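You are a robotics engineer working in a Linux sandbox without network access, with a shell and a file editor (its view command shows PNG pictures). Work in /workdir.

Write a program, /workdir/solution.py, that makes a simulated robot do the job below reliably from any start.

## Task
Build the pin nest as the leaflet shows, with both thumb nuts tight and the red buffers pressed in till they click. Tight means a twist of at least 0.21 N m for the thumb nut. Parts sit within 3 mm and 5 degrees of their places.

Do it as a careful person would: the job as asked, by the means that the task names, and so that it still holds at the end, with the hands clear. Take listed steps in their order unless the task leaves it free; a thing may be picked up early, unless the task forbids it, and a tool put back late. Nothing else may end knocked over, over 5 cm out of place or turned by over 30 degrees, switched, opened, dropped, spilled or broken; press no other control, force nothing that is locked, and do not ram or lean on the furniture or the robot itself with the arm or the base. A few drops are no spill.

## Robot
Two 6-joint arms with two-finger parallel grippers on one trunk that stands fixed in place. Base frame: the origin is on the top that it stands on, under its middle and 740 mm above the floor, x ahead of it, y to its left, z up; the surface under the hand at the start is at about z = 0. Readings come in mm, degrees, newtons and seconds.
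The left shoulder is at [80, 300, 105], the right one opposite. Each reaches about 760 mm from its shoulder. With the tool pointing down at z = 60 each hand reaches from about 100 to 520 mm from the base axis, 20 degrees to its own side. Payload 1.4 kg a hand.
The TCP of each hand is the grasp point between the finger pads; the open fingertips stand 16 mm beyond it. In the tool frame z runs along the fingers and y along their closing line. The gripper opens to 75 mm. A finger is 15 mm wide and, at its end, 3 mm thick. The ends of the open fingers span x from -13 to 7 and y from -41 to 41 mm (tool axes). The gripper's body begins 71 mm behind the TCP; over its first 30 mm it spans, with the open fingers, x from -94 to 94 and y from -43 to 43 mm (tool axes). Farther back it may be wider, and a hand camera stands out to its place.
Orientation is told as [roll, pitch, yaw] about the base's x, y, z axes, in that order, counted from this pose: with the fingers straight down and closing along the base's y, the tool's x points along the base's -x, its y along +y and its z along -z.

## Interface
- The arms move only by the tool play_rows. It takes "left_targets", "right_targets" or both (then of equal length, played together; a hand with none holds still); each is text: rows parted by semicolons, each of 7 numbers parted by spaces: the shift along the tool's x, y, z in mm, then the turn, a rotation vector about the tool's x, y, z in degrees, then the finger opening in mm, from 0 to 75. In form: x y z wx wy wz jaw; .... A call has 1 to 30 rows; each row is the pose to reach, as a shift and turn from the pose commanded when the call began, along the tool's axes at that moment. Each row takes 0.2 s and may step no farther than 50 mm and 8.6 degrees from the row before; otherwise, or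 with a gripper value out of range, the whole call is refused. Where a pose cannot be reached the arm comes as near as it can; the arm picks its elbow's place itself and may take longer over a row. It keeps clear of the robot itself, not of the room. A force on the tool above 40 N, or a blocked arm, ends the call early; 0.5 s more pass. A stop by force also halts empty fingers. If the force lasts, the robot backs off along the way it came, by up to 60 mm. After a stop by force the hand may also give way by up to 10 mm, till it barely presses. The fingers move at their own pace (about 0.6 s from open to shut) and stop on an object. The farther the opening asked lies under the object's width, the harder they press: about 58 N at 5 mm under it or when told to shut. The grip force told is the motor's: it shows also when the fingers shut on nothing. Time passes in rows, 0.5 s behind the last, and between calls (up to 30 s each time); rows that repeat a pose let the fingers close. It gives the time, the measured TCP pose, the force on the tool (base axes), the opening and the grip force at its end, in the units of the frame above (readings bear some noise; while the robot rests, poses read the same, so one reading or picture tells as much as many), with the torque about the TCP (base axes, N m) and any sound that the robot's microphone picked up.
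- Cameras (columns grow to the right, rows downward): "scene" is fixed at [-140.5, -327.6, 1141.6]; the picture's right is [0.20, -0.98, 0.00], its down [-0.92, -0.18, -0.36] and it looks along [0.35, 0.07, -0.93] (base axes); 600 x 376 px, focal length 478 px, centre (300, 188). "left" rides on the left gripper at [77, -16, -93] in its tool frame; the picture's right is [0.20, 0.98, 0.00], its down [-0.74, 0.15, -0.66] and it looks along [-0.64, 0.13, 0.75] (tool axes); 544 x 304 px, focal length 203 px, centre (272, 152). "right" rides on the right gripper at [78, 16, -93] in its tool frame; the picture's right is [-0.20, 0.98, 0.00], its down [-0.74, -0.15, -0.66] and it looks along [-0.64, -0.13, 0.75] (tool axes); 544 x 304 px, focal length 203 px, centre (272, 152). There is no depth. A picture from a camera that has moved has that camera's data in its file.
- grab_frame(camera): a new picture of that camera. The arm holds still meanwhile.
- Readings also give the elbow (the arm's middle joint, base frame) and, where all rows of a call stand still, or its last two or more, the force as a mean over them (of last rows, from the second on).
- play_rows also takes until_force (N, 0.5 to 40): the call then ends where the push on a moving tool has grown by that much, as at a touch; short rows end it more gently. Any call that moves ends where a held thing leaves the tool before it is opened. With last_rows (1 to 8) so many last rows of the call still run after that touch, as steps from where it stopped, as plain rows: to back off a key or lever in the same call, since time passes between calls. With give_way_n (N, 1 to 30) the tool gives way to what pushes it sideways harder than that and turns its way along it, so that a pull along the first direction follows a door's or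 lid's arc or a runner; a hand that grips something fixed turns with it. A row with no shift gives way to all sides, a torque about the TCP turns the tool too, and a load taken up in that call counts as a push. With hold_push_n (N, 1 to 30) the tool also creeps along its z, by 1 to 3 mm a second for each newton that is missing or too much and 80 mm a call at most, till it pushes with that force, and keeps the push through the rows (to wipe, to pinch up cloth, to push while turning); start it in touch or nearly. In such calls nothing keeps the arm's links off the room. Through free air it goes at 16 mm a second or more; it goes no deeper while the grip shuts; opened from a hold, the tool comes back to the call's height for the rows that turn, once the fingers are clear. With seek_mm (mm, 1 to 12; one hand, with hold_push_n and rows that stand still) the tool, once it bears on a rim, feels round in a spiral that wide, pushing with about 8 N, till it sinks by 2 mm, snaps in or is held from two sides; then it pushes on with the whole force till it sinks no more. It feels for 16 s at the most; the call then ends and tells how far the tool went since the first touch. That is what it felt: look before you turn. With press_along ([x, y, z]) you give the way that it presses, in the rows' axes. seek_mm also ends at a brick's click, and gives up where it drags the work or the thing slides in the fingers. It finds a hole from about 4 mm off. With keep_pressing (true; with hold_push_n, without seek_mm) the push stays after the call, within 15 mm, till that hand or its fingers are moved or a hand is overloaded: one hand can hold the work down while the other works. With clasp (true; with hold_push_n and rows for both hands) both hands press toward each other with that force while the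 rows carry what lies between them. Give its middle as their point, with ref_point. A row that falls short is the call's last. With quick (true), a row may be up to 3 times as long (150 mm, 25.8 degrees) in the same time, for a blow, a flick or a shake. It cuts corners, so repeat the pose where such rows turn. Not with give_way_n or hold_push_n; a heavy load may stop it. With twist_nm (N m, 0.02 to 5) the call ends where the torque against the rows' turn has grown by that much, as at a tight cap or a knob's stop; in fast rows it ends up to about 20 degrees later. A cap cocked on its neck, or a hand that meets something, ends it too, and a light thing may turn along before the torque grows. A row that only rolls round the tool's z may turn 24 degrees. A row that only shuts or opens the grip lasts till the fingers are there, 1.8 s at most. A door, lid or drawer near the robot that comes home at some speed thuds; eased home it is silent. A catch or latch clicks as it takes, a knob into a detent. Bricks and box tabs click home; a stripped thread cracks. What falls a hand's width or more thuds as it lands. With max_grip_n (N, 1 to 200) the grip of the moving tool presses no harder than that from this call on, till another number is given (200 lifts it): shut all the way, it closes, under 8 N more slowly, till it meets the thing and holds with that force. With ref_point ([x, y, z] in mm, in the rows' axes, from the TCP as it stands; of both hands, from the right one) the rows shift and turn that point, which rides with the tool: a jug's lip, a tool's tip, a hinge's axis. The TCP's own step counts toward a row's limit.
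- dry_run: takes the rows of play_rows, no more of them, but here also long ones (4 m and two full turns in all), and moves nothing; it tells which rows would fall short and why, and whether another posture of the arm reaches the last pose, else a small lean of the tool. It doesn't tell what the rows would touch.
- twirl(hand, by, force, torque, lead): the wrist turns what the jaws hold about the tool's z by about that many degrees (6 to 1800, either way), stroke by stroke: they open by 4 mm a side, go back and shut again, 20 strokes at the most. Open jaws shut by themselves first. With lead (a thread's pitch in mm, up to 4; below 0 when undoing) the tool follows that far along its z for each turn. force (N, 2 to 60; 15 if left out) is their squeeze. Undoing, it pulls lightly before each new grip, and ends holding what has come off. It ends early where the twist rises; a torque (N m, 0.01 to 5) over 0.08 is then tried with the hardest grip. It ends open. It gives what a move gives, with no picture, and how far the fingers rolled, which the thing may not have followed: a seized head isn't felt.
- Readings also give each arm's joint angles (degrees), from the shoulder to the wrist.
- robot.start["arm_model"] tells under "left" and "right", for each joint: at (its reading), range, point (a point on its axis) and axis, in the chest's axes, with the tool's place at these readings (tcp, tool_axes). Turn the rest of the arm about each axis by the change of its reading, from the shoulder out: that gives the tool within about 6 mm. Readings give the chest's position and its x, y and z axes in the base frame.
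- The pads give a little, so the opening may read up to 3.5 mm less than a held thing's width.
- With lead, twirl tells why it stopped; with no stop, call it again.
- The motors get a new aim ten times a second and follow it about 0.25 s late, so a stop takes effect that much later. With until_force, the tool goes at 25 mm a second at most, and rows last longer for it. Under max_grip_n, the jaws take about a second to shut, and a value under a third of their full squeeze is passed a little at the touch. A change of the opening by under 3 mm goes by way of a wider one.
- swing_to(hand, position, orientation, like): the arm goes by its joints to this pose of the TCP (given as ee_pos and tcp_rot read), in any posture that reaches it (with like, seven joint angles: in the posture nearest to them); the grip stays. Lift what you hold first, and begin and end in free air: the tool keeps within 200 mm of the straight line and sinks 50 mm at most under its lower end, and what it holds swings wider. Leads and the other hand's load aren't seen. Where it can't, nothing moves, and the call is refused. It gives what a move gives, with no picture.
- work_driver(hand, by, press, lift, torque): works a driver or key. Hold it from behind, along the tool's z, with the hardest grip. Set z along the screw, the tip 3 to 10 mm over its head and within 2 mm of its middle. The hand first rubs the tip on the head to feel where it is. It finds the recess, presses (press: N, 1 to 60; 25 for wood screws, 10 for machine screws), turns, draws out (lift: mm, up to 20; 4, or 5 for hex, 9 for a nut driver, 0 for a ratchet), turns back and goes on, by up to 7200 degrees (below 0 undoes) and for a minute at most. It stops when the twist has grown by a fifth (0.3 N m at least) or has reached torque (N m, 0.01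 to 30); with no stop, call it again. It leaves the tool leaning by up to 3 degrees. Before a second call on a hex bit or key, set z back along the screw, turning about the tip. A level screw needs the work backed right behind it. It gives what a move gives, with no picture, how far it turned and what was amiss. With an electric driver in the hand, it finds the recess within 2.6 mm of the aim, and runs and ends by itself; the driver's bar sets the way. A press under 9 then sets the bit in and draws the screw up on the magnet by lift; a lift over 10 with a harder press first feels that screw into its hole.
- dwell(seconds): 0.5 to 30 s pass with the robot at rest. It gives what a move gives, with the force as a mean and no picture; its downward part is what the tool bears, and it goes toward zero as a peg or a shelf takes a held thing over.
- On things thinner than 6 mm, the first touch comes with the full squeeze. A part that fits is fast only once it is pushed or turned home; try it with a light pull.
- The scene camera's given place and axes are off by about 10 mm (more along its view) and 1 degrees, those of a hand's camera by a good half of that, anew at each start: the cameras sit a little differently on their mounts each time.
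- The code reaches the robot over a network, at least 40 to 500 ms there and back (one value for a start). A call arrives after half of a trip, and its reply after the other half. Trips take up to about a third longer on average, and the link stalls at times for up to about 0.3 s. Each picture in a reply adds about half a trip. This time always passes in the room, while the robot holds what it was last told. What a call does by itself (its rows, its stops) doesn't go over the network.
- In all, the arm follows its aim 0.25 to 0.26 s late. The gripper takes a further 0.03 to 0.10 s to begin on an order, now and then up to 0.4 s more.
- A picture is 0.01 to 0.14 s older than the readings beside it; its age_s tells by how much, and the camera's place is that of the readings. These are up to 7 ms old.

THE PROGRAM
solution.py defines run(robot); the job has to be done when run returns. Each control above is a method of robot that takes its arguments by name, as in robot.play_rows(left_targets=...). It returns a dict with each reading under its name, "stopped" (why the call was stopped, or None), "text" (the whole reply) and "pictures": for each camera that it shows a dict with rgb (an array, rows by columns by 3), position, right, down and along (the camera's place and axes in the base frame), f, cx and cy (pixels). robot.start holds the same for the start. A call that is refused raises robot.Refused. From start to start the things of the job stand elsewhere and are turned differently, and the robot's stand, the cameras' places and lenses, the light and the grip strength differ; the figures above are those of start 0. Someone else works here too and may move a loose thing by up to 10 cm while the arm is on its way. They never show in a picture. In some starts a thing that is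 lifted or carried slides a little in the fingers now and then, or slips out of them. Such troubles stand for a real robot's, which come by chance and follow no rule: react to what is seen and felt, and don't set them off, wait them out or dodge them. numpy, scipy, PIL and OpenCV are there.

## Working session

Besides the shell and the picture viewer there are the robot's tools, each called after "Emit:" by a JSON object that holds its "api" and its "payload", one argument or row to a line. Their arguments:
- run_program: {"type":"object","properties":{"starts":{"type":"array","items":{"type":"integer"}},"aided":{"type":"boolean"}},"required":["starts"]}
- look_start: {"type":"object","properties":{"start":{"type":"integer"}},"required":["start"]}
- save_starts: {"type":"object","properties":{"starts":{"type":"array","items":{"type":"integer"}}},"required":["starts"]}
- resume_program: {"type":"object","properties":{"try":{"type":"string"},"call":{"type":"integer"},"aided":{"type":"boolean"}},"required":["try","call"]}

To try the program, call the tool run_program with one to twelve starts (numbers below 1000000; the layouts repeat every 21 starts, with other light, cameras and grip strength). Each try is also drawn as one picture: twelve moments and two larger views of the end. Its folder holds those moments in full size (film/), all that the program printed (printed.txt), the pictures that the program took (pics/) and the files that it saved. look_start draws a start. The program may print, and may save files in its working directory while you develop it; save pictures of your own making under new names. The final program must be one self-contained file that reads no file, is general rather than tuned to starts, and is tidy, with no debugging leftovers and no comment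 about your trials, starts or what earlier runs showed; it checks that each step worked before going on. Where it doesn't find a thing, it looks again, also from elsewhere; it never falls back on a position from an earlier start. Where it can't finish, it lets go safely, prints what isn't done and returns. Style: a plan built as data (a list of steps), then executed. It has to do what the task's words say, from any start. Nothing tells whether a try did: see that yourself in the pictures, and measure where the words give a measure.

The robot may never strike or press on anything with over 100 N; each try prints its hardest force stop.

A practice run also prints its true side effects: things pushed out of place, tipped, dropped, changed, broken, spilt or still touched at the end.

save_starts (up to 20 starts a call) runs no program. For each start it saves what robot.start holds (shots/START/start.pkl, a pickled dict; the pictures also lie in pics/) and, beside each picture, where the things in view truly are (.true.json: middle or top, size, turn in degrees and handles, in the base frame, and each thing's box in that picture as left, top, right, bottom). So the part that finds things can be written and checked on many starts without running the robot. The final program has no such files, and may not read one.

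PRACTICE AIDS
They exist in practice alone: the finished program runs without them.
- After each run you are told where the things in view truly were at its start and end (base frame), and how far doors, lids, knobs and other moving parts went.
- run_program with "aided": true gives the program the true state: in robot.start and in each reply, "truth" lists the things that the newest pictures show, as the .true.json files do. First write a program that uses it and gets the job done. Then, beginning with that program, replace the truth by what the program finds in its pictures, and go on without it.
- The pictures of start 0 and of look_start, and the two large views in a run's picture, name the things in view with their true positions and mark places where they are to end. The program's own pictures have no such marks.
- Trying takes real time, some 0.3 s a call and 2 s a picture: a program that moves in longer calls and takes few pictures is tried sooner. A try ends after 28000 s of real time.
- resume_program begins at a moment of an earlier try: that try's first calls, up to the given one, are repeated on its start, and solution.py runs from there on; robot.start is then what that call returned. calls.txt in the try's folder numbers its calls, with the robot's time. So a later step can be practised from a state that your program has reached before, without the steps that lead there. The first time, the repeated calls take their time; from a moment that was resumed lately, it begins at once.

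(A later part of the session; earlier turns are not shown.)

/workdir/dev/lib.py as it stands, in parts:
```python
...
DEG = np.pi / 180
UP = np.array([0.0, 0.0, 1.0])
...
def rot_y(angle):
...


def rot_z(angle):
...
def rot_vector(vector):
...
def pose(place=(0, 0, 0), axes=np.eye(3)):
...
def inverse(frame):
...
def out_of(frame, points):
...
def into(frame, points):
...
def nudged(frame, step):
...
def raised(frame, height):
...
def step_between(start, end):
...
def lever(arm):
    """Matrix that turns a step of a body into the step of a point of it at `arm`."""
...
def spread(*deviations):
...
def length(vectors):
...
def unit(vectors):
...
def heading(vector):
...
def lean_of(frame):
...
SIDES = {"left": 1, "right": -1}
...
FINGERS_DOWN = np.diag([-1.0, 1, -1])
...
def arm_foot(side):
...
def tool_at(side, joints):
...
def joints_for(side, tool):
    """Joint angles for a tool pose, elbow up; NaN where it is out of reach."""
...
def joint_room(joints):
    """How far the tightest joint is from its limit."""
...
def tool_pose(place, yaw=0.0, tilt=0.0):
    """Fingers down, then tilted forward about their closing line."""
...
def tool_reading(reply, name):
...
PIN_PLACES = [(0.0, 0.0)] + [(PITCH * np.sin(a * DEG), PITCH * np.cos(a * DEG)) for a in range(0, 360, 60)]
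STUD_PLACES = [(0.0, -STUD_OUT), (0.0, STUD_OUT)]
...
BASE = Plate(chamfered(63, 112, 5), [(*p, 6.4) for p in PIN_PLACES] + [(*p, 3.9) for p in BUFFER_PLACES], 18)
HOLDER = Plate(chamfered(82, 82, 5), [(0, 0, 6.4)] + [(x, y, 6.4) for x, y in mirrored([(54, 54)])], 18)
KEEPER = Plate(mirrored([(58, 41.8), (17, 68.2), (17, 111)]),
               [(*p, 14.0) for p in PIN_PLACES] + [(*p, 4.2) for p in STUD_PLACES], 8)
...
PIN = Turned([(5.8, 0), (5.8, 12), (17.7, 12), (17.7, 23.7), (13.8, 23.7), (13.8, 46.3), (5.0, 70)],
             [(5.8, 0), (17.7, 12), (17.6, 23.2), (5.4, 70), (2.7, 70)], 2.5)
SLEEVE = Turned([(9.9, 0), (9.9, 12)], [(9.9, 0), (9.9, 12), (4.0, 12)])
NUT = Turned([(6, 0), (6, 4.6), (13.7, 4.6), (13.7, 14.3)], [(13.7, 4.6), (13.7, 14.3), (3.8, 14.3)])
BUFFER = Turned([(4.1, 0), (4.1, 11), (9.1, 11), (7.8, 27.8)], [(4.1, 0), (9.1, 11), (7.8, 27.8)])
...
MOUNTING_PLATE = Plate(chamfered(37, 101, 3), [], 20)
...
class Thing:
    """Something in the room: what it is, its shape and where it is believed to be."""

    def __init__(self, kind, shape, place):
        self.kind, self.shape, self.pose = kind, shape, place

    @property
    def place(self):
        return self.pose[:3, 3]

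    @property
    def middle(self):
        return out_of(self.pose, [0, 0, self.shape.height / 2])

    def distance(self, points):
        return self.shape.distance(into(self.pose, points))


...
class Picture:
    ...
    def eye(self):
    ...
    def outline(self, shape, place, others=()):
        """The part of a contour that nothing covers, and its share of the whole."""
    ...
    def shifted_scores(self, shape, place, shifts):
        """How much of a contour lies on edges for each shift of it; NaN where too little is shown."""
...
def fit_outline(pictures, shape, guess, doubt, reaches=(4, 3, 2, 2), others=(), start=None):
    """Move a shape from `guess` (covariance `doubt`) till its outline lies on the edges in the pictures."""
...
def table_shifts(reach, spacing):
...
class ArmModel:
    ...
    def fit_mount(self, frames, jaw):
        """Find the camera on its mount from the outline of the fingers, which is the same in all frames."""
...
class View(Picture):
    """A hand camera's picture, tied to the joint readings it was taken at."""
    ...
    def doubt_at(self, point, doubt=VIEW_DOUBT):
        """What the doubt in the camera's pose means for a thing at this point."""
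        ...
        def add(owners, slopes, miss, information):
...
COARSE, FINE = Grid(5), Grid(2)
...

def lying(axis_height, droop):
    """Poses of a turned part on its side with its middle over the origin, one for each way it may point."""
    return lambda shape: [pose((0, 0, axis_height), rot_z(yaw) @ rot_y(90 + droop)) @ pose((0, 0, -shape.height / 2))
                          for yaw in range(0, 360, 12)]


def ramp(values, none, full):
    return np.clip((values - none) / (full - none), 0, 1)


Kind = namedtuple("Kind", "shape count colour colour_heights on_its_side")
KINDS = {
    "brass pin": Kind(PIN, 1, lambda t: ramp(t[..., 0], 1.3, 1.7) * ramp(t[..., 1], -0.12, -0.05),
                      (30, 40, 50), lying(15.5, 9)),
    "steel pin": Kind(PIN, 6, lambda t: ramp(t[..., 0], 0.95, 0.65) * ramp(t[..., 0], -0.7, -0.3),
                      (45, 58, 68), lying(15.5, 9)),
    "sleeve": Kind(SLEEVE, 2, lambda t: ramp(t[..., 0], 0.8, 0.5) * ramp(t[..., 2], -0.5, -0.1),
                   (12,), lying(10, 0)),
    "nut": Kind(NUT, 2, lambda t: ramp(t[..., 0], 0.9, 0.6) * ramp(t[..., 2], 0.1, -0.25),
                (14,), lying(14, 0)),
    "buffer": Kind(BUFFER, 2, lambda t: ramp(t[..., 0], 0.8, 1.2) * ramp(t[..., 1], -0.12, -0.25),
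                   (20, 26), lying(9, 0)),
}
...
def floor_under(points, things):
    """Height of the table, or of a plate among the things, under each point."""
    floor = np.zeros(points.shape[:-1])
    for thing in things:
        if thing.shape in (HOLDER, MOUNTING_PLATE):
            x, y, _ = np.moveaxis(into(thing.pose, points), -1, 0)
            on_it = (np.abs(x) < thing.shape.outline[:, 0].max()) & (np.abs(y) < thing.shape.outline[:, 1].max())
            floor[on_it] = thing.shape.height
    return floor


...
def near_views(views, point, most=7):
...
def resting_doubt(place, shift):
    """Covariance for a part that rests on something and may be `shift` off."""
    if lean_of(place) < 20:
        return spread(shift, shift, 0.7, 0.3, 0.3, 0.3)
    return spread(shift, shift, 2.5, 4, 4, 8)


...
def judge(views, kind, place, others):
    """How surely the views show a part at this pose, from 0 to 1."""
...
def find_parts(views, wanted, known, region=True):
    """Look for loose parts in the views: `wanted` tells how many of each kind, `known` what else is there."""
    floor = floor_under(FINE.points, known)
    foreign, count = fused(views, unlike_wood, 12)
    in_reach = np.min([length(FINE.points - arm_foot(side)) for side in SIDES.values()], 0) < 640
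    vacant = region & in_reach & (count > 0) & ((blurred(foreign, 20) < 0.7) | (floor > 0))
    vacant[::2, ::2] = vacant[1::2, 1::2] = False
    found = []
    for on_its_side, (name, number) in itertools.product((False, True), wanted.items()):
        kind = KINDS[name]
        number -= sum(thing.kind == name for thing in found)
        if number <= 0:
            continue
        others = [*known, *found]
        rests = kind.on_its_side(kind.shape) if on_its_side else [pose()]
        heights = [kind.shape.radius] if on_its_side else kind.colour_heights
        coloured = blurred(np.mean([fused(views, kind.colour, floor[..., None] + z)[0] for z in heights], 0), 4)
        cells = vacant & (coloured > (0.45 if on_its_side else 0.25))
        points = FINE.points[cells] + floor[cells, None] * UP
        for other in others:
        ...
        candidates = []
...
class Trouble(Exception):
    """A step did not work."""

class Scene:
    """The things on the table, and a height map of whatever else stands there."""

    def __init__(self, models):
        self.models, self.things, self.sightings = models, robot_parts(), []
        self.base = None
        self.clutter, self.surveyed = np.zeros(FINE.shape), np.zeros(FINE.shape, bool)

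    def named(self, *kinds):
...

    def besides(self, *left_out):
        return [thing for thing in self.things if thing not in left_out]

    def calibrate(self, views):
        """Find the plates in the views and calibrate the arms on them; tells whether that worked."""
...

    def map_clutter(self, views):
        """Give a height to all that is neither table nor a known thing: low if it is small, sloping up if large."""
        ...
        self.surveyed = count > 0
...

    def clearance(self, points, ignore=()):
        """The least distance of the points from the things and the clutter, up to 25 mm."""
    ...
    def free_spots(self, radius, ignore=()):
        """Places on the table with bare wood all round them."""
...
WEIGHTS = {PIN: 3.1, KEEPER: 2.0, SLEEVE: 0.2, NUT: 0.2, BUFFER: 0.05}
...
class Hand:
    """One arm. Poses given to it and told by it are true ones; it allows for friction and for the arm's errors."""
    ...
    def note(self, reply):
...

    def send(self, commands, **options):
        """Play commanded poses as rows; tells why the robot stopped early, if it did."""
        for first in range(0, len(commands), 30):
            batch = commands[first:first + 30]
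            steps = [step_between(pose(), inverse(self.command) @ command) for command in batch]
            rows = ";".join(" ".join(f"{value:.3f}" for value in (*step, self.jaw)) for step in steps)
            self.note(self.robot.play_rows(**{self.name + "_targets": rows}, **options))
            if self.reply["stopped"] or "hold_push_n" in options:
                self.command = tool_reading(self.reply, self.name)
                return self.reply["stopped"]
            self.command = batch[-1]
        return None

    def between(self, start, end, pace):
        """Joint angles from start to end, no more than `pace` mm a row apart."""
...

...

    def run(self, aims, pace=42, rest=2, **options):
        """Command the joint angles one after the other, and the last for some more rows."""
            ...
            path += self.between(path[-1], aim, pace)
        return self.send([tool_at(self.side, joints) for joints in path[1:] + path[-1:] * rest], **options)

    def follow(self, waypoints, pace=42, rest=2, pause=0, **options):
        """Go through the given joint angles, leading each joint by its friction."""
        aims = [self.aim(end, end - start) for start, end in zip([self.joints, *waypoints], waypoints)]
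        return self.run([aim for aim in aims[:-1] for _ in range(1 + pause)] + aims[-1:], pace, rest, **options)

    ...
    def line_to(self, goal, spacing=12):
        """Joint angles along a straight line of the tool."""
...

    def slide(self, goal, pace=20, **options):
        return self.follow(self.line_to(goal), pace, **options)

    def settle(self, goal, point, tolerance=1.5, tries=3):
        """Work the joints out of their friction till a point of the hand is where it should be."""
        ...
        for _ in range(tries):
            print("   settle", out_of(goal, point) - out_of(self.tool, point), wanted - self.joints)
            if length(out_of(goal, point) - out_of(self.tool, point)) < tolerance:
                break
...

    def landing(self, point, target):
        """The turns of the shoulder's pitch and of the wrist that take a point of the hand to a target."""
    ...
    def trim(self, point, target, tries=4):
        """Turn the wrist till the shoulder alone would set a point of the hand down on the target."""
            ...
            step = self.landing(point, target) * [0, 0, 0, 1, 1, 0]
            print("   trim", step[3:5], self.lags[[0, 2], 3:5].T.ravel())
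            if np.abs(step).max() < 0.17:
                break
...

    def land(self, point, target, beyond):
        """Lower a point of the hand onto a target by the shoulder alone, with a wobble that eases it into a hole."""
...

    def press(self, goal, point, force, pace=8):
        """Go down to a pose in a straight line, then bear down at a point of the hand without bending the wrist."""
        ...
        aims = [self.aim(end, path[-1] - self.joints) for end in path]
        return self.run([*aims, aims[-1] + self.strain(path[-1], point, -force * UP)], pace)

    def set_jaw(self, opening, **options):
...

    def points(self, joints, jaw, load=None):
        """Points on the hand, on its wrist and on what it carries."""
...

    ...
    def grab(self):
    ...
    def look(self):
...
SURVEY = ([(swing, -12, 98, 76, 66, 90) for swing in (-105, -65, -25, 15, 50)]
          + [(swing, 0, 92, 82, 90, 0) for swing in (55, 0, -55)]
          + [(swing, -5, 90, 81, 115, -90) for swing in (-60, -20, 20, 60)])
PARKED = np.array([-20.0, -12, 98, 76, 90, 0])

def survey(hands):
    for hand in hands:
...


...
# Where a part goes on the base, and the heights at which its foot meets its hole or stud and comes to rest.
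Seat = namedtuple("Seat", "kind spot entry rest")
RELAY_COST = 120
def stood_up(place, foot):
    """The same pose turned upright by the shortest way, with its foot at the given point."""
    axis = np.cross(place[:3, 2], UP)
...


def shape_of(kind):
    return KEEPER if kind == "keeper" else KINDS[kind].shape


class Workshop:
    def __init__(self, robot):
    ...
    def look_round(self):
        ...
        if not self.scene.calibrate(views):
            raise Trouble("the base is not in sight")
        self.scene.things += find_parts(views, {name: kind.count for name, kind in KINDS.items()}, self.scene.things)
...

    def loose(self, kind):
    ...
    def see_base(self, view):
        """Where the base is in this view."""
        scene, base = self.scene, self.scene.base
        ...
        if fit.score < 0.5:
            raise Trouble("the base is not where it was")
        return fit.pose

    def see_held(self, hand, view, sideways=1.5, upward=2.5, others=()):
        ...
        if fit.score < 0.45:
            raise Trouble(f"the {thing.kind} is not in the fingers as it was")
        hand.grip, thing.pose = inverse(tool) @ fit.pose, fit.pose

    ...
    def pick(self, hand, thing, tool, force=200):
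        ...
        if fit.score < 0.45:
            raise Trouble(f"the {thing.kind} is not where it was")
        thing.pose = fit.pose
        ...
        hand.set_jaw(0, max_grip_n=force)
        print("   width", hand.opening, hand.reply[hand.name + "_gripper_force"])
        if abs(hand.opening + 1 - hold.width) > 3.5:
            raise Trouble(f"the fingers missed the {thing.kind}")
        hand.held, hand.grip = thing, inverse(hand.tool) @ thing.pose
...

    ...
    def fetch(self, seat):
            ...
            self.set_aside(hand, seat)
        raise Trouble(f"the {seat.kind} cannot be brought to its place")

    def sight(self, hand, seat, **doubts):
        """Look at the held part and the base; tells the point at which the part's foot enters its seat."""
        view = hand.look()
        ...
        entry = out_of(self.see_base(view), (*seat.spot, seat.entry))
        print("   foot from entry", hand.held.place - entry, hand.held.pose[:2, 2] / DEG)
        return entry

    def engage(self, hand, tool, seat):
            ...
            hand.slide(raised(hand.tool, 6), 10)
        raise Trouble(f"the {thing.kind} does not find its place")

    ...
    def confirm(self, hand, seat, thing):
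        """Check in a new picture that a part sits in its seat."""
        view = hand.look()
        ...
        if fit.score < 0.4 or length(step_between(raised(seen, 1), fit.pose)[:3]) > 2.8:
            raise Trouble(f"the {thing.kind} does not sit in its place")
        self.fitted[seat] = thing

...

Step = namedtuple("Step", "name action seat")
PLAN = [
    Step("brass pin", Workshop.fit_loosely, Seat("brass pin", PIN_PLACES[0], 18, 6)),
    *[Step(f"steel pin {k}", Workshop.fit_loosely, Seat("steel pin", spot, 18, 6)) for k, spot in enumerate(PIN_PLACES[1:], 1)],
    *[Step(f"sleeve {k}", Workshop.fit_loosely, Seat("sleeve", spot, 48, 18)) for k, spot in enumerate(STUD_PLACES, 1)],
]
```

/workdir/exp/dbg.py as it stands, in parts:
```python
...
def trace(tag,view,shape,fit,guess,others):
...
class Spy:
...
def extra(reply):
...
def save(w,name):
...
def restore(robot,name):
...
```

View /workdir/v/a.png

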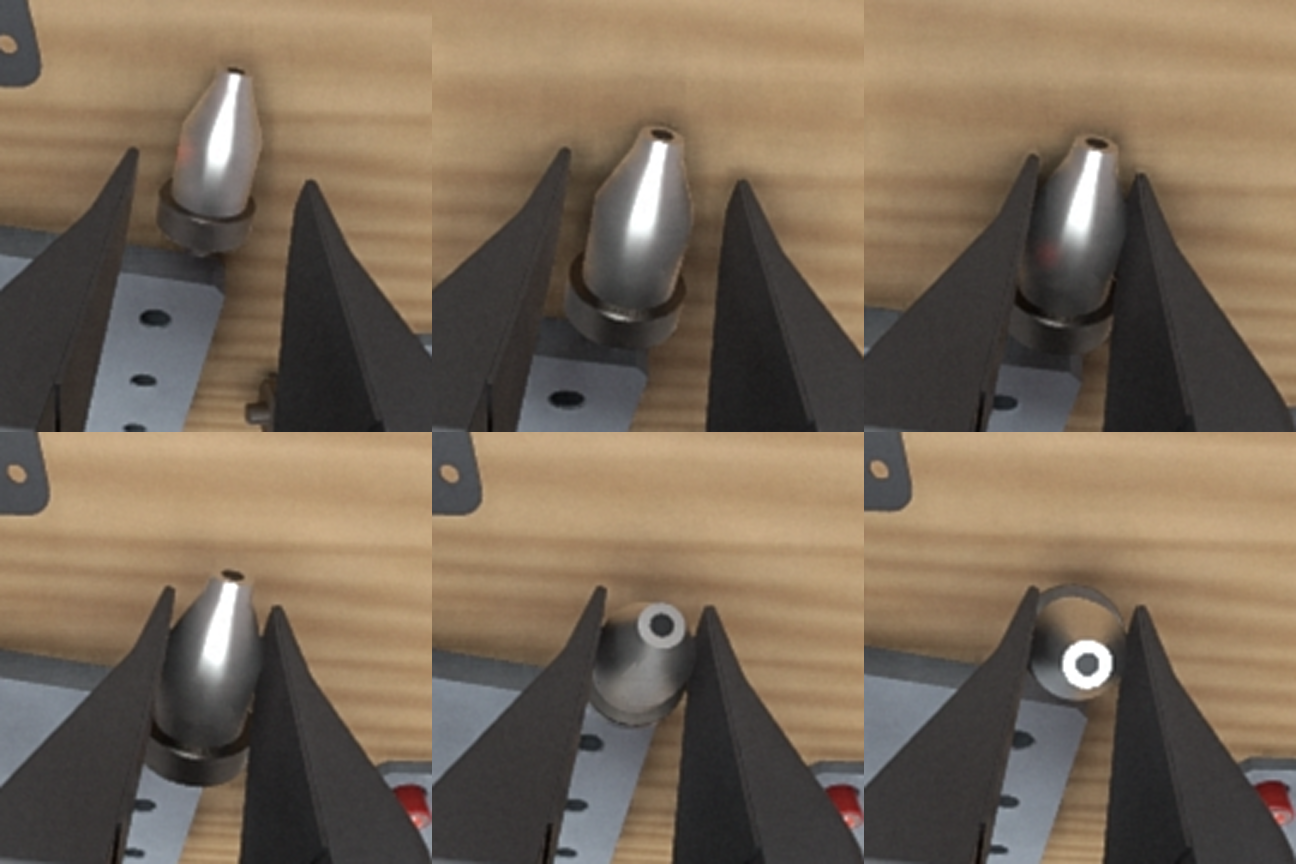

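```bash
cd /workdir
cat > build.py <<'EOF'
import glob,sys
src=''.join(open(f).read() for f in sorted(glob.glob('/workdir/src/[a-z]_*.py')))
open('/workdir/dev/lib.py','w').write(src)
if sys.argv[1:]==['final']:
    open('/workdir/solution.py','w').write(''.join(l for l in src.splitlines(True) if not l.rstrip().endswith('#D')))
elif len(sys.argv)>1:
    open('/workdir/solution.py','w').write(src+''.join('\n\n'+open(f).read() for f in sys.argv[1:]))
EOF
python3 - <<'EOF'
s=open('/workdir/src/g_hand.py').read()
a=s.index('    def send(self');b=s.index('    def between(self')
s=s[:a]+'''    def send(self, commands, **options):
        """Play commanded poses as rows."""
        for first in range(0, len(commands), 30):
            batch = commands[first:first + 30]
            steps = [step_between(pose(), inverse(self.command) @ command) for command in batch]
            rows = ";".join(" ".join(f"{value:.3f}" for value in (*step, self.jaw)) for step in steps)
            self.note(self.robot.play_rows(**{self.name + "_targets": rows}, **options))
            self.command = tool_reading(self.reply, self.name) if self.reply["stopped"] else batch[-1]
            if self.reply["stopped"]:
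                raise Trouble(self.reply["stopped"])
            if self.held is not None and not self.gripping:
                raise Trouble(f"the {self.held.kind} has left the fingers")

'''+s[b:]
s=s.replace('''    @property
    def force(self):
        return np.array(self.reply[self.name + "_force"])
''','''    @property
    def gripping(self):
        return self.opening > 5
''')
s=s.replace('''        return self.send([tool_at(self.side, joints) for joints in path[1:] + path[-1:] * rest], **options)''','''        self.send([tool_at(self.side, joints) for joints in path[1:] + path[-1:] * rest])''')
s=s.replace("def run(self, aims, pace=42, rest=2, **options):","def run(self, aims, pace=42, rest=2):")
s=s.replace("pause=0, **options):","pause=0):").replace("        return self.run([aim for aim in aims[:-1] for _ in range(1 + pause)] + aims[-1:], pace, rest, **options)","        self.run([aim for aim in aims[:-1] for _ in range(1 + pause)] + aims[-1:], pace, rest)")
s=s.replace('''    def slide(self, goal, pace=20, **options):
        return self.follow(self.line_to(goal), pace, **options)''','''    def slide(self, goal, pace=20):
        self.follow(self.line_to(goal), pace)

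    def rise(self, height):
        """Go straight up by this much, or as far as the arm reaches."""
        goals = [raised(self.tool, share * height) for share in (1, 0.7, 0.4)]
        self.slide(next((goal for goal in goals if joint_room(self.model.joints(goal)) > 1), goals[-1]))''')
s=s.replace('''wanted - self.joints)
            if length''','''wanted - self.joints)  #D
            if length''').replace(".T.ravel())\n",".T.ravel())  #D\n")
a=s.index('    def land(self');b=s.index('    def press(self')
s=s[:a]+'''    def land(self, point, target, wobble=()):
        """Lower a point of the hand to a target by the shoulder alone; a wobble of the wrist eases it into a hole."""
        step = self.landing(point, target) * [0, 1, 0, 0, 0, 0]
        aim = self.aim(self.joints + step, step)
        circle = [aim + [0, 0, 0, *(size * rot_z(60 * k)[:2, 0]), 0] for k, size in enumerate(wobble)]
        self.run([*self.between(joints_for(self.side, self.command), aim, 5), aim, *circle, aim], rest=1)

'''+s[b:]
s=s.replace("        return self.run([*aims, aims[-1] + self.strain","        self.run([*aims, aims[-1] + self.strain")
s=s.replace('''    def points(self, joints''','''    def wait(self, seconds):
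        self.run([], rest=round(seconds / 0.2))

    def points(self, joints''')
a=s.index('def survey(hands)')
s=s[:a].rstrip()+'\n'
open('/workdir/src/g_hand.py','w').write(s)

s=open('/workdir/src/e_finding.py').read()
a=s.index('def lying(');b=s.index('def ramp(')
s=s[:a]+'''def resting(shape, lean):
    """The pose of a part that leans by this much, touches the table and has its middle over the origin."""
    centred = pose(axes=rot_y(lean)) @ pose((0, 0, -shape.height / 2))
    return raised(centred, -out_of(centred, shape.skin)[:, 2].min())


'''+s[b:]
s=s.replace('colour_heights on_its_side")','colour_heights leans")')
s=s.replace("lying(15.5, 9)","(0, 99)").replace("lying(10, 0)","(0, 90)").replace("lying(14, 0)","(0, 180, 90)").replace("lying(9, 0)","(0, 94, 180)")
s=s.replace('''    for on_its_side, (name, number) in itertools.product((False, True), wanted.items()):
        kind = KINDS[name]
        number -= sum(thing.kind == name for thing in found)
        if number <= 0:
            continue
        others = [*known, *found]
        rests = kind.on_its_side(kind.shape) if on_its_side else [pose()]
''','''    for turn, (name, number) in itertools.product(range(3), wanted.items()):
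        kind = KINDS[name]
        number -= sum(thing.kind == name for thing in found)
        if number <= 0 or turn >= len(kind.leans):
            continue
        others, on_its_side = [*known, *found], kind.leans[turn] % 180 > 0
        rests = [pose(axes=rot_z(yaw)) @ resting(kind.shape, kind.leans[turn]) for yaw in range(0, 360, 12 if on_its_side else 360)]
''')
s=s.replace('''    if lean_of(place) < 20:
        return spread(shift, shift, 0.7''','''    if abs(place[2, 2]) > 0.95:
        return spread(shift, shift, 0.7''')
s=s.replace("if thing.shape in (HOLDER, MOUNTING_PLATE):","if thing.shape in (BASE, HOLDER, MOUNTING_PLATE):")
open('/workdir/src/e_finding.py','w').write(s)
EOF
cat > src/h_planning.py <<'EOF'


# ---------------------------------------------------------------- planning

# How a kind of part is held: its width between the pads, the opening to come down with, how far beyond the TCP
# the pads take it, at what height on the part, how far over that the hand stops to look,
# and at what leans it may be put down, the best first.
Hold = namedtuple("Hold", "width opening depth height hover leans")
HOLDS = {
    PIN: Hold(27, 45, 6, 37.5, 58, (0, 99)),
    SLEEVE: Hold(20, 36, 11, 8, 35, (0, 20, 35)),
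    NUT: Hold(28, 42, 11, 9.5, 35, (0, 12, 22, 90, 100)),
    BUFFER: Hold(17.5, 34, 8, 20.5, 40, (0, 94, 115, 130)),
    KEEPER: Hold(34, 50, 10, 4, 40, (0,)),
}
TILTS = (0, 10, -10, 20, -20, 30, 38)
TAB_GRIP = 82.0
PIN_SHOULDER = {1: 47.5, -1: 51.0}
SAFE_HEIGHT = 84.0
RELAY_COST = 120
Stance = namedtuple("Stance", "cost tool")
NO_STANCE = Stance(np.inf, None)


def cheapest(options, default):
    return min((option for option in options if option[0] < np.inf), key=lambda option: option[0], default=default)


def grip_at(shape, tilt, room=50.0, slant=0.0, height=None, yaw=0):
    """The pose of a part in fingers that lean by `tilt` against its axis.

    The fingers take it nearer to their tips where they have little room to the table and come at a slant.
    """
    hold = HOLDS[shape]
    depth = np.clip(16 - (room - 2.5 - 7 * abs(np.sin(slant * DEG))) / np.cos(slant * DEG), hold.depth, 14.5)
    pads = tool_pose((0, TAB_GRIP * (shape is KEEPER), height or hold.height), yaw, tilt)
    return inverse(pads @ pose((0, 0, -depth)))


def tilt_in(grip):
    """How far the fingers lean against the axis of the part that they hold."""
    return np.arctan2(-grip[0, 2], -grip[2, 2]) / DEG


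def grips_for(shape, place=pose()):
    """The ways to take a part that rests in this pose, each after how awkward it is."""
    lean, ways = lean_of(place), (1, -1)
    room = out_of(place, HOLDS[shape].height * UP)[2]
    if shape is KEEPER:
        return [(abs(tilt), grip_at(shape, tilt, room, tilt, yaw=90 * way)) for tilt in TILTS for way in ways]
    if lean < 25:
        return [(abs(tilt) / 2, grip_at(shape, tilt, room, tilt)) for tilt in TILTS]
    if shape is PIN:
        return [(50 - 5 * way + abs(slant) / 2, grip_at(shape, way * (lean - slant), room, slant, PIN_SHOULDER[way]))
                for slant in (0, 12, -12, 24, -24, 36) for way in ways]
    return [(200 - 4 * slant, grip_at(shape, way * (lean - slant), room, slant)) for slant in (42, 38, 32, 20, 0) for way in ways]


def spun(shape, place):
    """The poses that a part cannot be told from, as far as a hand from above could use them."""
    if shape is KEEPER:
        spins = (0, 180)
    elif abs(place[2, 2]) > 0.9:
        spins = range(0, 360, 15)
    else:
        spins = heading(place[2]) + np.array([0, 180])[:, None] + [0, 12, -12, 24, -24, 34, -34]
    return [place @ pose(axes=rot_z(spin)) for spin in np.ravel(spins)]


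def stance_cost(hand, scene, tool, jaw, rise, ignore):
    """How awkward a tool pose and the way up from it are; infinite if they are out of reach or blocked."""
    if tool[2, 2] > -0.5 or length(tool[:3, 3] - arm_foot(hand.side)) > 680:
        return np.inf
    path = [hand.model.joints(raised(tool, height)) for height in (0, rise)]
    room = min(map(joint_room, path))
    if room < 3:
        return np.inf
    points = hand.points(path[0], jaw)
    if points[:, 2].min() < 1:
        return np.inf
    gap = scene.clearance(np.vstack([points + height * UP for height in np.arange(0, rise + 1, 12)]), ignore)
    if gap < 1.0:
        return np.inf
    joints = path[0]
    return 60 / min(gap, 15) + 40 / min(room, 20) + (joints[5] / 40) ** 2 + ((joints[4] - 90) / 15) ** 2 + 60 * tool[2, 1] ** 2


def best_stance(hand, scene, places, grip, jaw, rise, ignore=()):
    """The least awkward tool pose that has a part in this grip at one of the places."""
    tools = [place @ inverse(grip) for place in places]
    return cheapest((Stance(stance_cost(hand, scene, tool, jaw, rise, ignore), tool) for tool in tools), NO_STANCE)


def taking_stance(hand, scene, thing, place, grip):
    hold = HOLDS[thing.shape]
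    return best_stance(hand, scene, spun(thing.shape, place), grip, hold.opening, hold.hover, [thing])


def seat_stance(hand, scene, seat, grip):
    shape = shape_of(seat.kind)
    if shape is NUT and abs(tilt_in(grip)) > 7:
        return NO_STANCE
    places = spun(shape, scene.base.pose @ pose((*seat.spot, seat.rest)))
    return best_stance(hand, scene, places, grip, HOLDS[shape].width + 6, SAFE_HEIGHT - seat.rest, [hand.held])


def ways_on(hands, scene, seat, place):
    """For a part that rests in this pose: each hand and grip, after the effort of getting it to its seat from there."""
    shape, ways = shape_of(seat.kind), []
    for hand in hands:
        swung = min(seat_stance(hand, scene, seat, grip_at(shape, 10)).cost, RELAY_COST) if shape is PIN else None
        for effort, grip in grips_for(shape, place):
            onward = swung if shape is PIN and lean_of(place) > 25 else seat_stance(hand, scene, seat, grip).cost
            ways.append((effort + min(onward, RELAY_COST), hand, grip))
    return sorted(ways, key=lambda way: way[0])


def choose_part(hands, scene, seat):
    """The hand, the part and the tool pose with which to begin on a seat."""
    best = (np.inf, None, None, None)
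    for thing in sorted(scene.loose(seat.kind), key=lambda thing: lean_of(thing.pose)):
        for effort, hand, grip in ways_on(hands, scene, seat, thing.pose):
            effort += 25 * thing.misses
            if effort + 6 < best[0]:
                stance = taking_stance(hand, scene, thing, thing.pose, grip)
                best = cheapest([(effort + stance.cost, hand, thing, stance.tool)], best) if effort + stance.cost < best[0] else best
    if best[0] == np.inf:
        raise Trouble(f"no {seat.kind} is in sight and in reach")
    print("   chose", best[0], best[1].name, best[2].middle, "lean", lean_of(best[2].pose), "tilt", tilt_in(inverse(best[3]) @ best[2].pose))  #D
    return best[1:]


def choose_relay(hand, hands, scene, seat):
    """The tool pose that puts the held part down where it is best taken up again for its seat."""
    thing = hand.held
    shape, hold = thing.shape, HOLDS[thing.shape]
    spots = scene.free_spots(shape.reach + 10 if shape is KEEPER else 40, [thing])
    for lean in hold.leans:
        rest = resting(shape, lean * np.sign(tilt_in(hand.grip)))
        if abs(abs(tilt_in(hand.grip)) - lean) > 50:
            continue
        options = []
        for effort, taker, grip in ways_on(hands, scene, seat, resting(shape, 0 if lean < 45 else 92))[:3]:
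            def stretch(spot):
                return sum((length(spot - arm_foot(one.side)) - 330) ** 2 for one in (hand, taker))
            for spot in sorted(spots, key=stretch)[:45:3]:
                places = [pose(spot, rot_z(yaw)) @ rest for yaw in range(0, 360, 20)]
                giving = best_stance(hand, scene, places, hand.grip, hold.opening, hold.hover, [thing])
                if giving.tool is not None:
                    taking = taking_stance(taker, scene, thing, giving.tool @ hand.grip if lean > 45 else pose(spot), grip)
                    options.append((effort + giving.cost + min(taking.cost, RELAY_COST), giving.tool))
        if options:
            print("   relay", lean, cheapest(options, None)[0], cheapest(options, None)[1][:3, 3])  #D
            return cheapest(options, None)[1]
    raise Trouble(f"there is no room to put the {thing.kind} down")


def choose_swing(hand, scene, tilt):
    """A tool pose low over bare table, fingers down, from which the hand can also lean by `tilt`."""
    here = hand.tool[:3, 3]
    for spot in sorted(scene.free_spots(40, [hand.held]), key=lambda spot: length(spot - here)):
        def cost(yaw):
            return sum(stance_cost(hand, scene, tool_pose(spot + 68 * UP, yaw, one), 30, 20, [hand.held]) for one in (0, tilt))
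        effort, yaw = cheapest([(cost(yaw), yaw) for yaw in range(0, 360, 20)], (np.inf, 0))
        if effort < 30:
            return tool_pose(spot + 68 * UP, yaw)
    raise Trouble("there is no room to swing the pin upright")


def viewpoints(hand, scene, point):
    """Tool poses from which a hand's camera sees a point on the table from different sides."""
    bearing, found = heading(point - arm_foot(hand.side)), []
    for turn in (0, 70, -70):
        tools = [pose(point * [1, 1, 0], rot_z(bearing) @ rot_y(-tilt) @ rot_z(turn) @ FINGERS_DOWN) @ pose((0, 0, -away))
                 for tilt, away in ((0, 115), (15, 120), (-15, 120), (30, 135), (42, 160), (-30, 135))]
        found += [tool for tool in tools if stance_cost(hand, scene, tool, 75, 0, ()) < 35][:1]
    return found


def cruising(joints):
    return np.array([joints[0], -5, 90, 78, 90, joints[5]])


def find_way(hand, scene, goal):
    """Waypoints in joint angles that take the hand and its load to `goal` clear of everything."""
    load, jaw = hand.load(), max(hand.jaw, hand.opening)

    def gap(path):
        points = np.vstack([hand.points(joints, jaw, load) for joints in path])
        return min(scene.clearance(points, [hand.held]), points[:, 2].min() + 5), points[:, 2].min()

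    def column(end):
        lifts = [hand.model.joints(raised(hand.model.tool(end), height)) for height in (25, 50, 75, 100)]
        return [end, *itertools.takewhile(lambda joints: joint_room(joints) > 2, lifts)]

    ups, downs = column(hand.joints), column(goal)
    highs = [top + share * (cruising(top) - top) for top in (ups[-1], downs[-1]) for share in (0.3, 0.6, 1)]
    highs += [np.r_[top[0], PARKED[1:]] for top in (ups[-1], downs[-1])]
    nodes = [*ups, *highs, *downs[::-1]]
    gaps = [gap([node])[0] for node in nodes]
    costs = np.array([[12 + np.max(np.abs(a - b) * [1, 1, 1, 1, 1, 0.8]) for b in nodes] for a in nodes])
    checked = set()
    while True:
        previous = shortest_path(costs, indices=0, return_predecessors=True)[1]
        if previous[-1] < 0:
            raise Trouble(f"the {hand.name} hand finds no clear way")
        way = [len(nodes) - 1]
        while way[0] != 0:
            way.insert(0, previous[way[0]])
        legs = [leg for leg in zip(way, way[1:]) if leg not in checked]
        if not legs:
            return [nodes[k] for k in way[1:]]
        for a, b in legs:
            checked.add((a, b))
            least, lowest = gap([nodes[a], *hand.between(nodes[a], nodes[b], 16)])
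            if b < len(ups) or a >= len(nodes) - len(downs):
                costs[a, b] *= least > min(gaps[0], gaps[-1], 4) - 1.5
            else:
                costs[a, b] = (costs[a, b] + 25 * max(16 - least, 0) + 4 * max(SAFE_HEIGHT + 6 - lowest, 0)) * (least > 3)
EOF
python3 - <<'EOF'
s=open('/workdir/src/b_shapes.py').read()
s=s.replace("        self.kind, self.shape, self.pose = kind, shape, place\n","        self.kind, self.shape, self.pose, self.misses = kind, shape, place, 0\n")
open('/workdir/src/b_shapes.py','w').write(s)
s=open('/workdir/src/f_scene.py').read()
s=s.replace("        self.base = None\n","        self.base, self.fitted = None, {}\n")
s=s.replace('''    def besides(self''','''    def loose(self, *kinds):
        return [thing for thing in self.named(*kinds) if thing not in self.fitted.values()]

    def missing(self):
        """How many parts of each kind are not accounted for."""
        return {name: kind.count - len(self.named(name)) for name, kind in KINDS.items() if kind.count > len(self.named(name))}

    def besides(self''')
s=s.replace('''    def map_clutter(''','''    def take_stock(self, views, region=True):
        """Forget the loose parts that the views show to be gone, and look for all that are missing."""
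        for thing in self.loose(*KINDS):
            chosen, others = near_views(views, thing.place), self.besides(thing)
            if sum(view.outline(thing.shape, thing.pose, others)[3] > 0.6 for view in chosen) > 1:
                place = fit_outline(chosen, thing.shape, thing.pose, resting_doubt(thing.pose, 3), (4, 3, 2, 2), others).pose
                if judge(chosen, KINDS[thing.kind], place, others) > 0.45:
                    thing.pose = place
                else:
                    self.things.remove(thing)
        self.things += find_parts(views, self.missing(), self.things, region)

    def map_clutter(''')
s=s.replace('''class Scene:''','''def shape_of(kind):
    return KEEPER if kind == "keeper" else KINDS[kind].shape


class Scene:''')
open('/workdir/src/f_scene.py','w').write(s)
EOF
cat > src/i_job.py <<'EOF'


# ---------------------------------------------------------------- handling parts

FULL_GRIP = 200
WOBBLE = (0.8, 1, 1.2, 1.3, 1.4, 1.4, 1.2, 1, 0.6)


def stood_up(place, foot):
    """The same pose turned upright by the shortest way, with its foot at the given point."""
    axis = np.cross(place[:3, 2], UP)
    return pose(foot, rot_vector(unit(axis) * lean_of(place)) @ place[:3, :3])


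def pads_in(grip, shape):
    """The point between the pads at which they bear on a part, in the tool's frame."""
    return out_of(grip, (0, TAB_GRIP * (shape is KEEPER), HOLDS[shape].height))


class Workshop:
    """The two hands and the scene; one hand works at a time while the other is parked."""

    def __init__(self, robot):
        self.robot = robot
        self.hands = [Hand(robot, name) for name in SIDES]
        self.hand = self.hands[0]
        self.scene = Scene([hand.model for hand in self.hands])

    # -- going about

    def park(self, hand):
        if np.abs(hand.joints - PARKED).max() > 5:
            hand.follow(find_way(hand, self.scene, PARKED), rest=0, pause=1)

    def use(self, hand):
        if hand is not self.hand:
            self.park(self.hand)
        self.hand = hand

    def travel(self, tool):
        self.hand.follow(find_way(self.hand, self.scene, self.hand.model.joints(tool)), pause=1)

    # -- looking

    def sweep_table(self, hand):
        """Pictures of all the table round one arm."""
        self.use(hand)
        self.park(hand)
        hand.jaw, shots = 75.0, []
        for joints in SURVEY:
            hand.follow([np.array(joints, float)])
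            shots.append(hand.grab())
        hand.follow([PARKED], rest=0)
        return shots

    def look_round(self):
        """Calibrate the arms and find everything on the table."""
        for hand in self.hands:
            hand.follow([np.array([hand.joints[0], -5, 90, 78, 90, 0]), PARKED], rest=0)
        views = []
        for hand in self.hands:
            shots = self.sweep_table(hand)
            hand.model.fit_mount([frame for frame, _, _ in shots], hand.opening)
            views += [View(frame, hand.model, joints, jaw) for frame, joints, jaw in shots]
        if not self.scene.calibrate(views):
            raise Trouble("the base is not in sight")
        self.scene.take_stock(views)
        self.scene.map_clutter(views)

    def search(self, point):
        """Look for parts round a point, and all over the table if that leaves one missing."""
        hand, scene, views = self.hand, self.scene, []
        for tool in viewpoints(hand, scene, point):
            self.travel(tool)
            hand.set_jaw(75.0)
            views.append(hand.look())
        dump("search", self, views, point)  #D
        scene.take_stock(views, length((FINE.points - point)[..., :2]) < 180)
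        print("   searched", point, len(views), "missing", scene.missing())  #D
        if scene.missing():
            for hand in self.hands:
                views += [View(frame, hand.model, joints, jaw) for frame, joints, jaw in self.sweep_table(hand)]
            dump("sweep", self, views, point)  #D
            scene.take_stock(views)
            print("   swept; missing", scene.missing())  #D

    def see_part(self, thing, reach=9):
        """Update where a loose part is from a new picture."""
        view, others = self.hand.look(), self.scene.besides(thing)
        shifts = table_shifts(reach, 1.5)
        scores = np.nan_to_num(view.shifted_scores(thing.shape, thing.pose, shifts)) - length(shifts) / 100
        start = nudged(thing.pose, np.r_[shifts[scores.argmax()], 0, 0, 0])
        doubt = resting_doubt(thing.pose, reach / 2) + view.doubt_at(thing.place)
        fit = fit_outline([view], thing.shape, thing.pose, doubt, (3, 3, 2, 2), others, start)
        trace("part", view, thing.shape, fit, thing.pose, others)  #D
        if fit.score < 0.45:
            raise Trouble(f"the {thing.kind} is not where it was")
        thing.pose = fit.pose

    def see_base(self, view):
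        """Where the base is in this view."""
        base = self.scene.base
        others = self.scene.besides(base)
        fit = fit_outline([view], BASE, base.pose, 4 * view.doubt_at(base.place), (6, 4, 3, 2, 2), others)
        trace("base", view, BASE, fit, base.pose, others)  #D
        if fit.score < 0.5:
            raise Trouble("the base is not where it was")
        return fit.pose

    def see_held(self, view, shift=1.5, sink=2.5, slides=(0,), turns=(0,), others=()):
        """Update where the held part sits in the fingers, in which it may have slid down or turned by the given amounts."""
        hand = self.hand
        tool, thing = hand.tool, hand.held
        pads = out_of(tool, pads_in(hand.grip, thing.shape) if len(turns) < 5 else out_of(hand.grip, PIN_PIVOT))
        axes = np.kron(np.eye(2), tool[:3, :3])
        slack = axes @ spread(0.1, 0.1, 0.1, 0.7, 4, 1) @ axes.T + spread(shift, shift, sink, 0, 0, 0)
        fits = []
        for slide, turn in itertools.product(slides, turns):
            guess = pose(pads - slide * UP, rot_vector(turn * tool[:3, 1])) @ pose(-pads) @ tool @ hand.grip
            to_part = lever(guess[:3, 3] - pads + slide * UP)
            fit = fit_outline([view], thing.shape, guess, to_part @ slack @ to_part.T, (8, 6, 4, 3, 2, 2), others)
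            fits.append((0.04 * (slide > 0) + 0.04 * (turn != 0) - fit.score, fit))
        fit = cheapest(fits, None)[1]
        trace("held", view, thing.shape, fit, tool @ hand.grip, others)  #D
        if fit.score < 0.45:
            raise Trouble(f"the {thing.kind} is not in the fingers as it was")
        hand.grip, thing.pose = inverse(tool) @ fit.pose, fit.pose

    def see_carried(self, view):
        self.see_held(view, slides=(0, 5, 10), turns=(0, 10, -10))

    # -- taking and putting down

    def pick(self, thing, tool):
        hand, hold = self.hand, HOLDS[thing.shape]
        grip = inverse(tool) @ thing.pose
        pads = pads_in(grip, thing.shape)
        hand.jaw = hold.opening
        self.travel(raised(tool, hold.hover))
        thing.misses += 1
        self.see_part(thing)
        above = raised(thing.pose @ inverse(grip), 7)
        hand.slide(above)
        hand.settle(above, pads, 4)
        self.see_part(thing, 3)
        target = out_of(thing.pose @ inverse(grip), pads)
        hand.trim(pads, target, 2)
        hand.land(pads, target)
        print("   off by", out_of(hand.tool, pads) - target)  #D
        hand.set_jaw(0, max_grip_n=FULL_GRIP)
        print("   width", hand.opening, hand.reply[hand.name + "_gripper_force"])  #D
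        if abs(hand.opening + 1 - hold.width) > 3.5:
            raise Trouble(f"the fingers missed the {thing.kind}")
        hand.held, hand.grip = thing, inverse(hand.tool) @ thing.pose
        hand.grip[1, 3] -= pads_in(hand.grip, thing.shape)[1]
        self.see_held(hand.look(), 1.5, 0.5)
        thing.misses -= 1
        print("   grip", hand.grip[:3, 3], tilt_in(hand.grip))  #D

    def let_go(self, opening, rise):
        hand = self.hand
        hand.held.pose, hand.held = hand.tool @ hand.grip, None
        hand.set_jaw(opening)
        hand.rise(rise)

    def swing_upright(self):
        """Ease the grip on a pin that was taken lying, so that its own weight turns it foot down."""
        hand = self.hand
        way = np.sign(tilt_in(hand.grip))
        tilt = -18 if way > 0 else 35
        tool = choose_swing(hand, self.scene, tilt)
        self.travel(tool)
        self.see_carried(hand.look())
        for force in (3.5, 2.5, 1.5):
            hand.set_jaw(0, max_grip_n=force)
            hand.slide(tool @ pose(axes=rot_y(-tilt)), 8)
            hand.wait(3)
            print("   eased to", hand.reply[hand.name + "_gripper_force"])  #D
            hand.set_jaw(0, max_grip_n=FULL_GRIP)
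            self.see_held(hand.look(), 2, 2, turns=way * np.arange(0, abs(tilt_in(hand.grip)) + 30, 8))
            print("   swung to", tilt_in(hand.grip), "lean", lean_of(hand.held.pose), into(hand.grip, [0, 0, 7]))  #D
            if way * tilt_in(hand.grip) < 18 + 8 * way:
                break

    def put_down(self, tool):
        hand = self.hand
        thing, hold = hand.held, HOLDS[hand.held.shape]
        place = tool @ hand.grip
        self.travel(raised(tool, 25))
        self.see_carried(hand.look())
        pads = pads_in(hand.grip, thing.shape)
        goal = place @ inverse(hand.grip)
        hand.slide(raised(goal, 6), 10)
        hand.settle(raised(goal, 6), pads, 2)
        hand.press(raised(goal, -1), pads, WEIGHTS[thing.shape] + 1)
        self.let_go(hold.opening, hold.hover)
        lean = min(KINDS[thing.kind].leans if thing.kind in KINDS else [0], key=lambda lean: abs(lean - lean_of(place)))
        thing.pose = pose(thing.middle * [1, 1, 0], rot_z(heading(place[:3, 2] if lean else place[:3, 0]))) @ resting(thing.shape, lean)
        self.see_part(thing)

    def fetch(self, seat):
        """Get a part for a seat into a hand that can put it there; tells the tool's pose at the seat."""
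        for _ in range(5):
            if self.hand.held is None:
                hand, thing, tool = choose_part(self.hands, self.scene, seat)
                self.use(hand)
                self.pick(thing, tool)
            hand = self.hand
            if hand.held.shape is PIN and abs(tilt_in(hand.grip)) > 48:
                self.swing_upright()
            stance = seat_stance(hand, self.scene, seat, hand.grip)
            if stance.tool is not None:
                return stance.tool
            self.put_down(choose_relay(hand, self.hands, self.scene, seat))
        raise Trouble(f"the {seat.kind} cannot be brought to its place")

    # -- fitting

    def sight(self, seat, carried=False):
        """Look at the held part and the base; tells the point at which the part's foot enters its seat."""
        view = self.hand.look()
        if carried:
            self.see_carried(view)
        else:
            self.see_held(view, 0.7, 0.7)
        entry = out_of(self.see_base(view), (*seat.spot, seat.entry))
        print("   foot from entry", self.hand.held.place - entry, self.hand.held.pose[:2, 2] / DEG)  #D
        return entry

    def engage(self, seat, depth):
        """Fetch a part and bring its foot into the mouth of its hole or over the top of its stud; tells that point."""
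        tool = self.fetch(seat)
        hand = self.hand
        thing = hand.held
        self.travel(raised(tool, SAFE_HEIGHT - seat.rest))
        entry = self.sight(seat, carried=True)
        for _ in range(5):
            goal = stood_up(thing.pose, entry + 5 * UP) @ inverse(hand.grip)
            hand.slide(goal, 14)
            hand.settle(goal, hand.grip[:3, 3], 2.5)
            entry = self.sight(seat)
            foot = hand.grip[:3, 3]
            hand.trim(foot, entry)
            hand.land(foot, entry - 11 * UP, WOBBLE)
            print("   landed", out_of(hand.tool, foot) - entry)  #D
            entry = self.sight(seat)
            miss = thing.place - entry
            if miss[2] < -depth and length(miss[:2]) < 2:
                return entry
            hand.rise(6)
        raise Trouble(f"the {thing.kind} does not find its place")

    def lower(self, seat, entry, force):
        hand = self.hand
        goal = stood_up(hand.tool @ hand.grip, entry - (seat.entry - seat.rest) * UP) @ inverse(hand.grip)
        hand.press(goal, hand.grip[:3, 3], force)
        print("   lowered", out_of(hand.tool, hand.grip[:3, 3]) - entry, extra(hand.reply))  #D

    def confirm(self, seat, thing):
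        """Check in a new picture that a part sits in its seat."""
        view = self.hand.look()
        thing.pose = self.scene.base.pose @ pose((*seat.spot, seat.rest))
        seen = self.see_base(view) @ pose((*seat.spot, seat.rest))
        others = self.scene.besides(thing)
        fit = fit_outline([view], thing.shape, seen, spread(0.5, 0.5, 3, 1.5, 1.5, 0.3), (5, 4, 3, 2, 2), others)
        trace("seated", view, thing.shape, fit, seen, others)  #D
        if fit.score < 0.4 or length(step_between(raised(seen, 1), fit.pose)[:3]) > 2.8:
            raise Trouble(f"the {thing.kind} does not sit in its place")
        self.scene.fitted[seat] = thing

    def fit_loosely(self, seat):
        entry = self.engage(seat, 2.5)
        thing = self.hand.held
        self.lower(seat, entry, WEIGHTS[thing.shape] + 2)
        self.let_go(HOLDS[thing.shape].width + 7, 45)
        self.confirm(seat, thing)

    # -- when a step has gone wrong

    def recover(self, seat):
        """Get the hand free and empty, and find out where the parts near it now are."""
        hand = self.hand
        point = hand.tool[:3, 3]
        if hand.held is not None and not hand.gripping:
            self.scene.things.remove(hand.held)
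            hand.held = None
        if hand.held is None:
            hand.set_jaw(min(hand.opening + 8, 75))
        hand.rise(max(110 - point[2], 10))
        if hand.held is not None:
            self.put_down(choose_relay(hand, self.hands, self.scene, seat))
        self.search(point)


# Where a part goes on the base, and the heights at which its foot meets its hole or stud and comes to rest.
Seat = namedtuple("Seat", "kind spot entry rest")
Step = namedtuple("Step", "name action seat")
PIN_PIVOT = 43 * UP
PLAN = [
    Step("brass pin", Workshop.fit_loosely, Seat("brass pin", PIN_PLACES[0], 18, 6)),
    *[Step(f"steel pin {k}", Workshop.fit_loosely, Seat("steel pin", spot, 18, 6)) for k, spot in enumerate(PIN_PLACES[1:], 1)],
    *[Step(f"sleeve {k}", Workshop.fit_loosely, Seat("sleeve", spot, 48, 18)) for k, spot in enumerate(STUD_PLACES, 1)],
]
EOF
cat >> exp/dbg.py <<'EOF'
DUMPS=[0]
def dump(tag,w,views,point):
    DUMPS[0]+=1;save(w,'d%d_%s.pkl'%(DUMPS[0],tag))
    with open('d%d_%s.views'%(DUMPS[0],tag),'wb') as f: pickle.dump((point,[(v.rgb,v.focal,v.model.side,v.joints,v.camera,v.free) for v in views]),f)
def go(w,first=0,last=99,tries=4):
    import traceback
    for k,step in list(enumerate(PLAN,1))[first:last]:
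        for attempt in range(tries):
            print('\n==',step.name,'try',attempt,'t',max(h.reply['time'] for h in w.hands),'call',w.robot.n)
            try:
                if attempt: w.recover(step.seat);save(w,'r%d_%d.pkl'%(k,attempt))
                step.action(w,step.seat);break
            except Trouble as e:
                print('TROUBLE',e);save(w,'x%d_%d.pkl'%(k,attempt))
            except Exception:
                print(traceback.format_exc());save(w,'crash.pkl');return
        else: return
        save(w,'s%d.pkl'%k)
EOF
cat > exp/e6.py <<'EOF'
def run(robot):
    w=Workshop(Spy(robot));w.look_round();save(w,'s0.pkl')
    for t in w.scene.things[5:]: print(t.kind,t.middle.round(),end='; ')
    go(w)
EOF
python3 build.py exp/dbg.py exp/e6.py
cat > dev/off.py <<'EOF'
import sys,time
exec(open('/workdir/dev/lib.py').read());exec(open('/workdir/exp/dbg.py').read())
class R: start=None;Refused=Exception
def get(name):
    w=restore(R,name)
    if not hasattr(w,'hand'): w.hand=w.hands[0];w.scene.fitted={}
    for t in w.scene.things:
        if not hasattr(t,'misses'): t.misses=0
    return w
EOF
cat > dev/p2.py <<'EOF'
exec(open('/workdir/dev/off.py').read())
for name in sys.argv[1:]:
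  w=get(name);sc=w.scene;print('####',name)
  for step in PLAN:
    t0=time.time();seat=step.seat;print('==',step.name)
    try:
      for k in range(4):
        hand,thing,tool=choose_part(w.hands,sc,seat);hand.held=thing;hand.grip=inverse(tool)@thing.pose;hand.reading=hand.model.joints(tool);hand.play*=0
        if thing.shape is PIN and abs(tilt_in(hand.grip))>48:
            print('   swing',choose_swing(hand,sc,-18 if tilt_in(hand.grip)>0 else 35)[:3,3]);hand.grip=grip_at(PIN,10,height=47)
        st=seat_stance(hand,sc,seat,hand.grip)
        if st.tool is not None: break
        thing.pose=choose_relay(hand,w.hands,sc,seat)@hand.grip;hand.held=None
      print('   seat',round(st.cost,1),'time %.1f'%(time.time()-t0))
    except Trouble as e: print('TROUBLE',e)
    thing.pose=sc.base.pose@pose((*seat.spot,seat.rest));sc.fitted[seat]=thing;hand.held=None
EOF
python3 dev/p2.py 017_start1/s0.pkl 017_start2/s0.pkl
```

```text
#### 017_start1/s0.pkl
== brass pin
   chose 17.915990686940354 left [435.34  91.38  35.11] lean 0.07825689763673283 tilt 10.0
   seat 6.2 time 0.6
== steel pin 1
   chose 19.25730146275543 left [384.26 397.23  35.41] lean 0.27184171699965193 tilt 2.556122800778577e-17
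   seat 12.2 time 2.3
== steel pin 2
   chose 18.2082789197842 left [416.44 221.78  34.94] lean 0.04756091455828421 tilt 9.999999999999998
   seat 7.2 time 1.9
== steel pin 3
   chose 17.97136440998983 left [419.71 161.28  35.37] lean 0.14556318405847338 tilt 10.0
   seat 6.9 time 1.4
== steel pin 4
   chose 29.809346627133962 left [510.76 460.49  35.91] lean 0.27898276503035735 tilt 19.999999999999996
   seat 13.8 time 0.9
== steel pin 5
   chose 71.74083020008334 left [116.34 459.46  14.79] lean 99.35327292544609 tilt 99.35327292544609
   swing [130. 475.  68.]
   seat 12.5 time 0.5
== steel pin 6
   chose 94.42432649348703 left [282.51 512.12  15.43] lean 99.07343240780507 tilt 123.07343240780509
   swing [280. 500.  68.]
   seat 16.0 time 0.4
== sleeve 1
   chose 32.043459596334465 left [198.03  93.89   6.77] lean 0.05664155657820749 tilt 3.6300452144893645e-18
   seat 25.9 time 1.7
== sleeve 2
   chose 30.335038614457275 left [229.18 -85.61   6.4 ] lean 0.05342727924941755 tilt -2.585734766790991e-18
   seat 22.3 time 0.6
#### 017_start2/s0.pkl
== brass pin
   chose 18.55514001675796 right [ 441.34 -131.12   35.62] lean 0.33347628811699526 tilt 10.000000000000002
   seat 6.3 time 0.7
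== steel pin 1
   chose 21.24373226203485 left [351.12 298.8   34.91] lean 0.17495603195556345 tilt 10.0
   seat 10.2 time 3.7
== steel pin 2
   chose 24.660645086567783 right [434.29 -47.54  35.7 ] lean 0.21788526409281556 tilt 19.999999999999996
   seat 8.7 time 2.4
== steel pin 3
   chose 24.96250003367036 left [440.37  94.14  34.47] lean 0.225424965627852 tilt 20.000000000000004
   seat 9.0 time 1.9
== steel pin 4
   chose 41.54476663576226 right [142.1  248.29  35.48] lean 0.35388550708800026 tilt 38.0
   seat 10.8 time 1.9
== steel pin 5
   chose 52.03402601709149 right [83.9  -9.83 36.87] lean 0.26109606475443786 tilt 38.0
   seat 11.5 time 1.3
== steel pin 6
   chose 84.34234321859452 left [141.8  179.23  14.79] lean 99.9750174326285 tilt -99.9750174326285
   swing [130. 175.  68.]
   seat 19.8 time 0.4
== sleeve 1
   chose 24.31921639802013 right [ 253.3  -366.33    4.64] lean 0.021726570660178447 tilt 4.968076754264699e-18
   seat 18.3 time 1.2
== sleeve 2
   chose 33.97863316964606 right [ 158.56 -158.38    7.22] lean 0.024733797482071173 tilt 4.4562791924664726e-18
   seat 27.9 time 0.8
```

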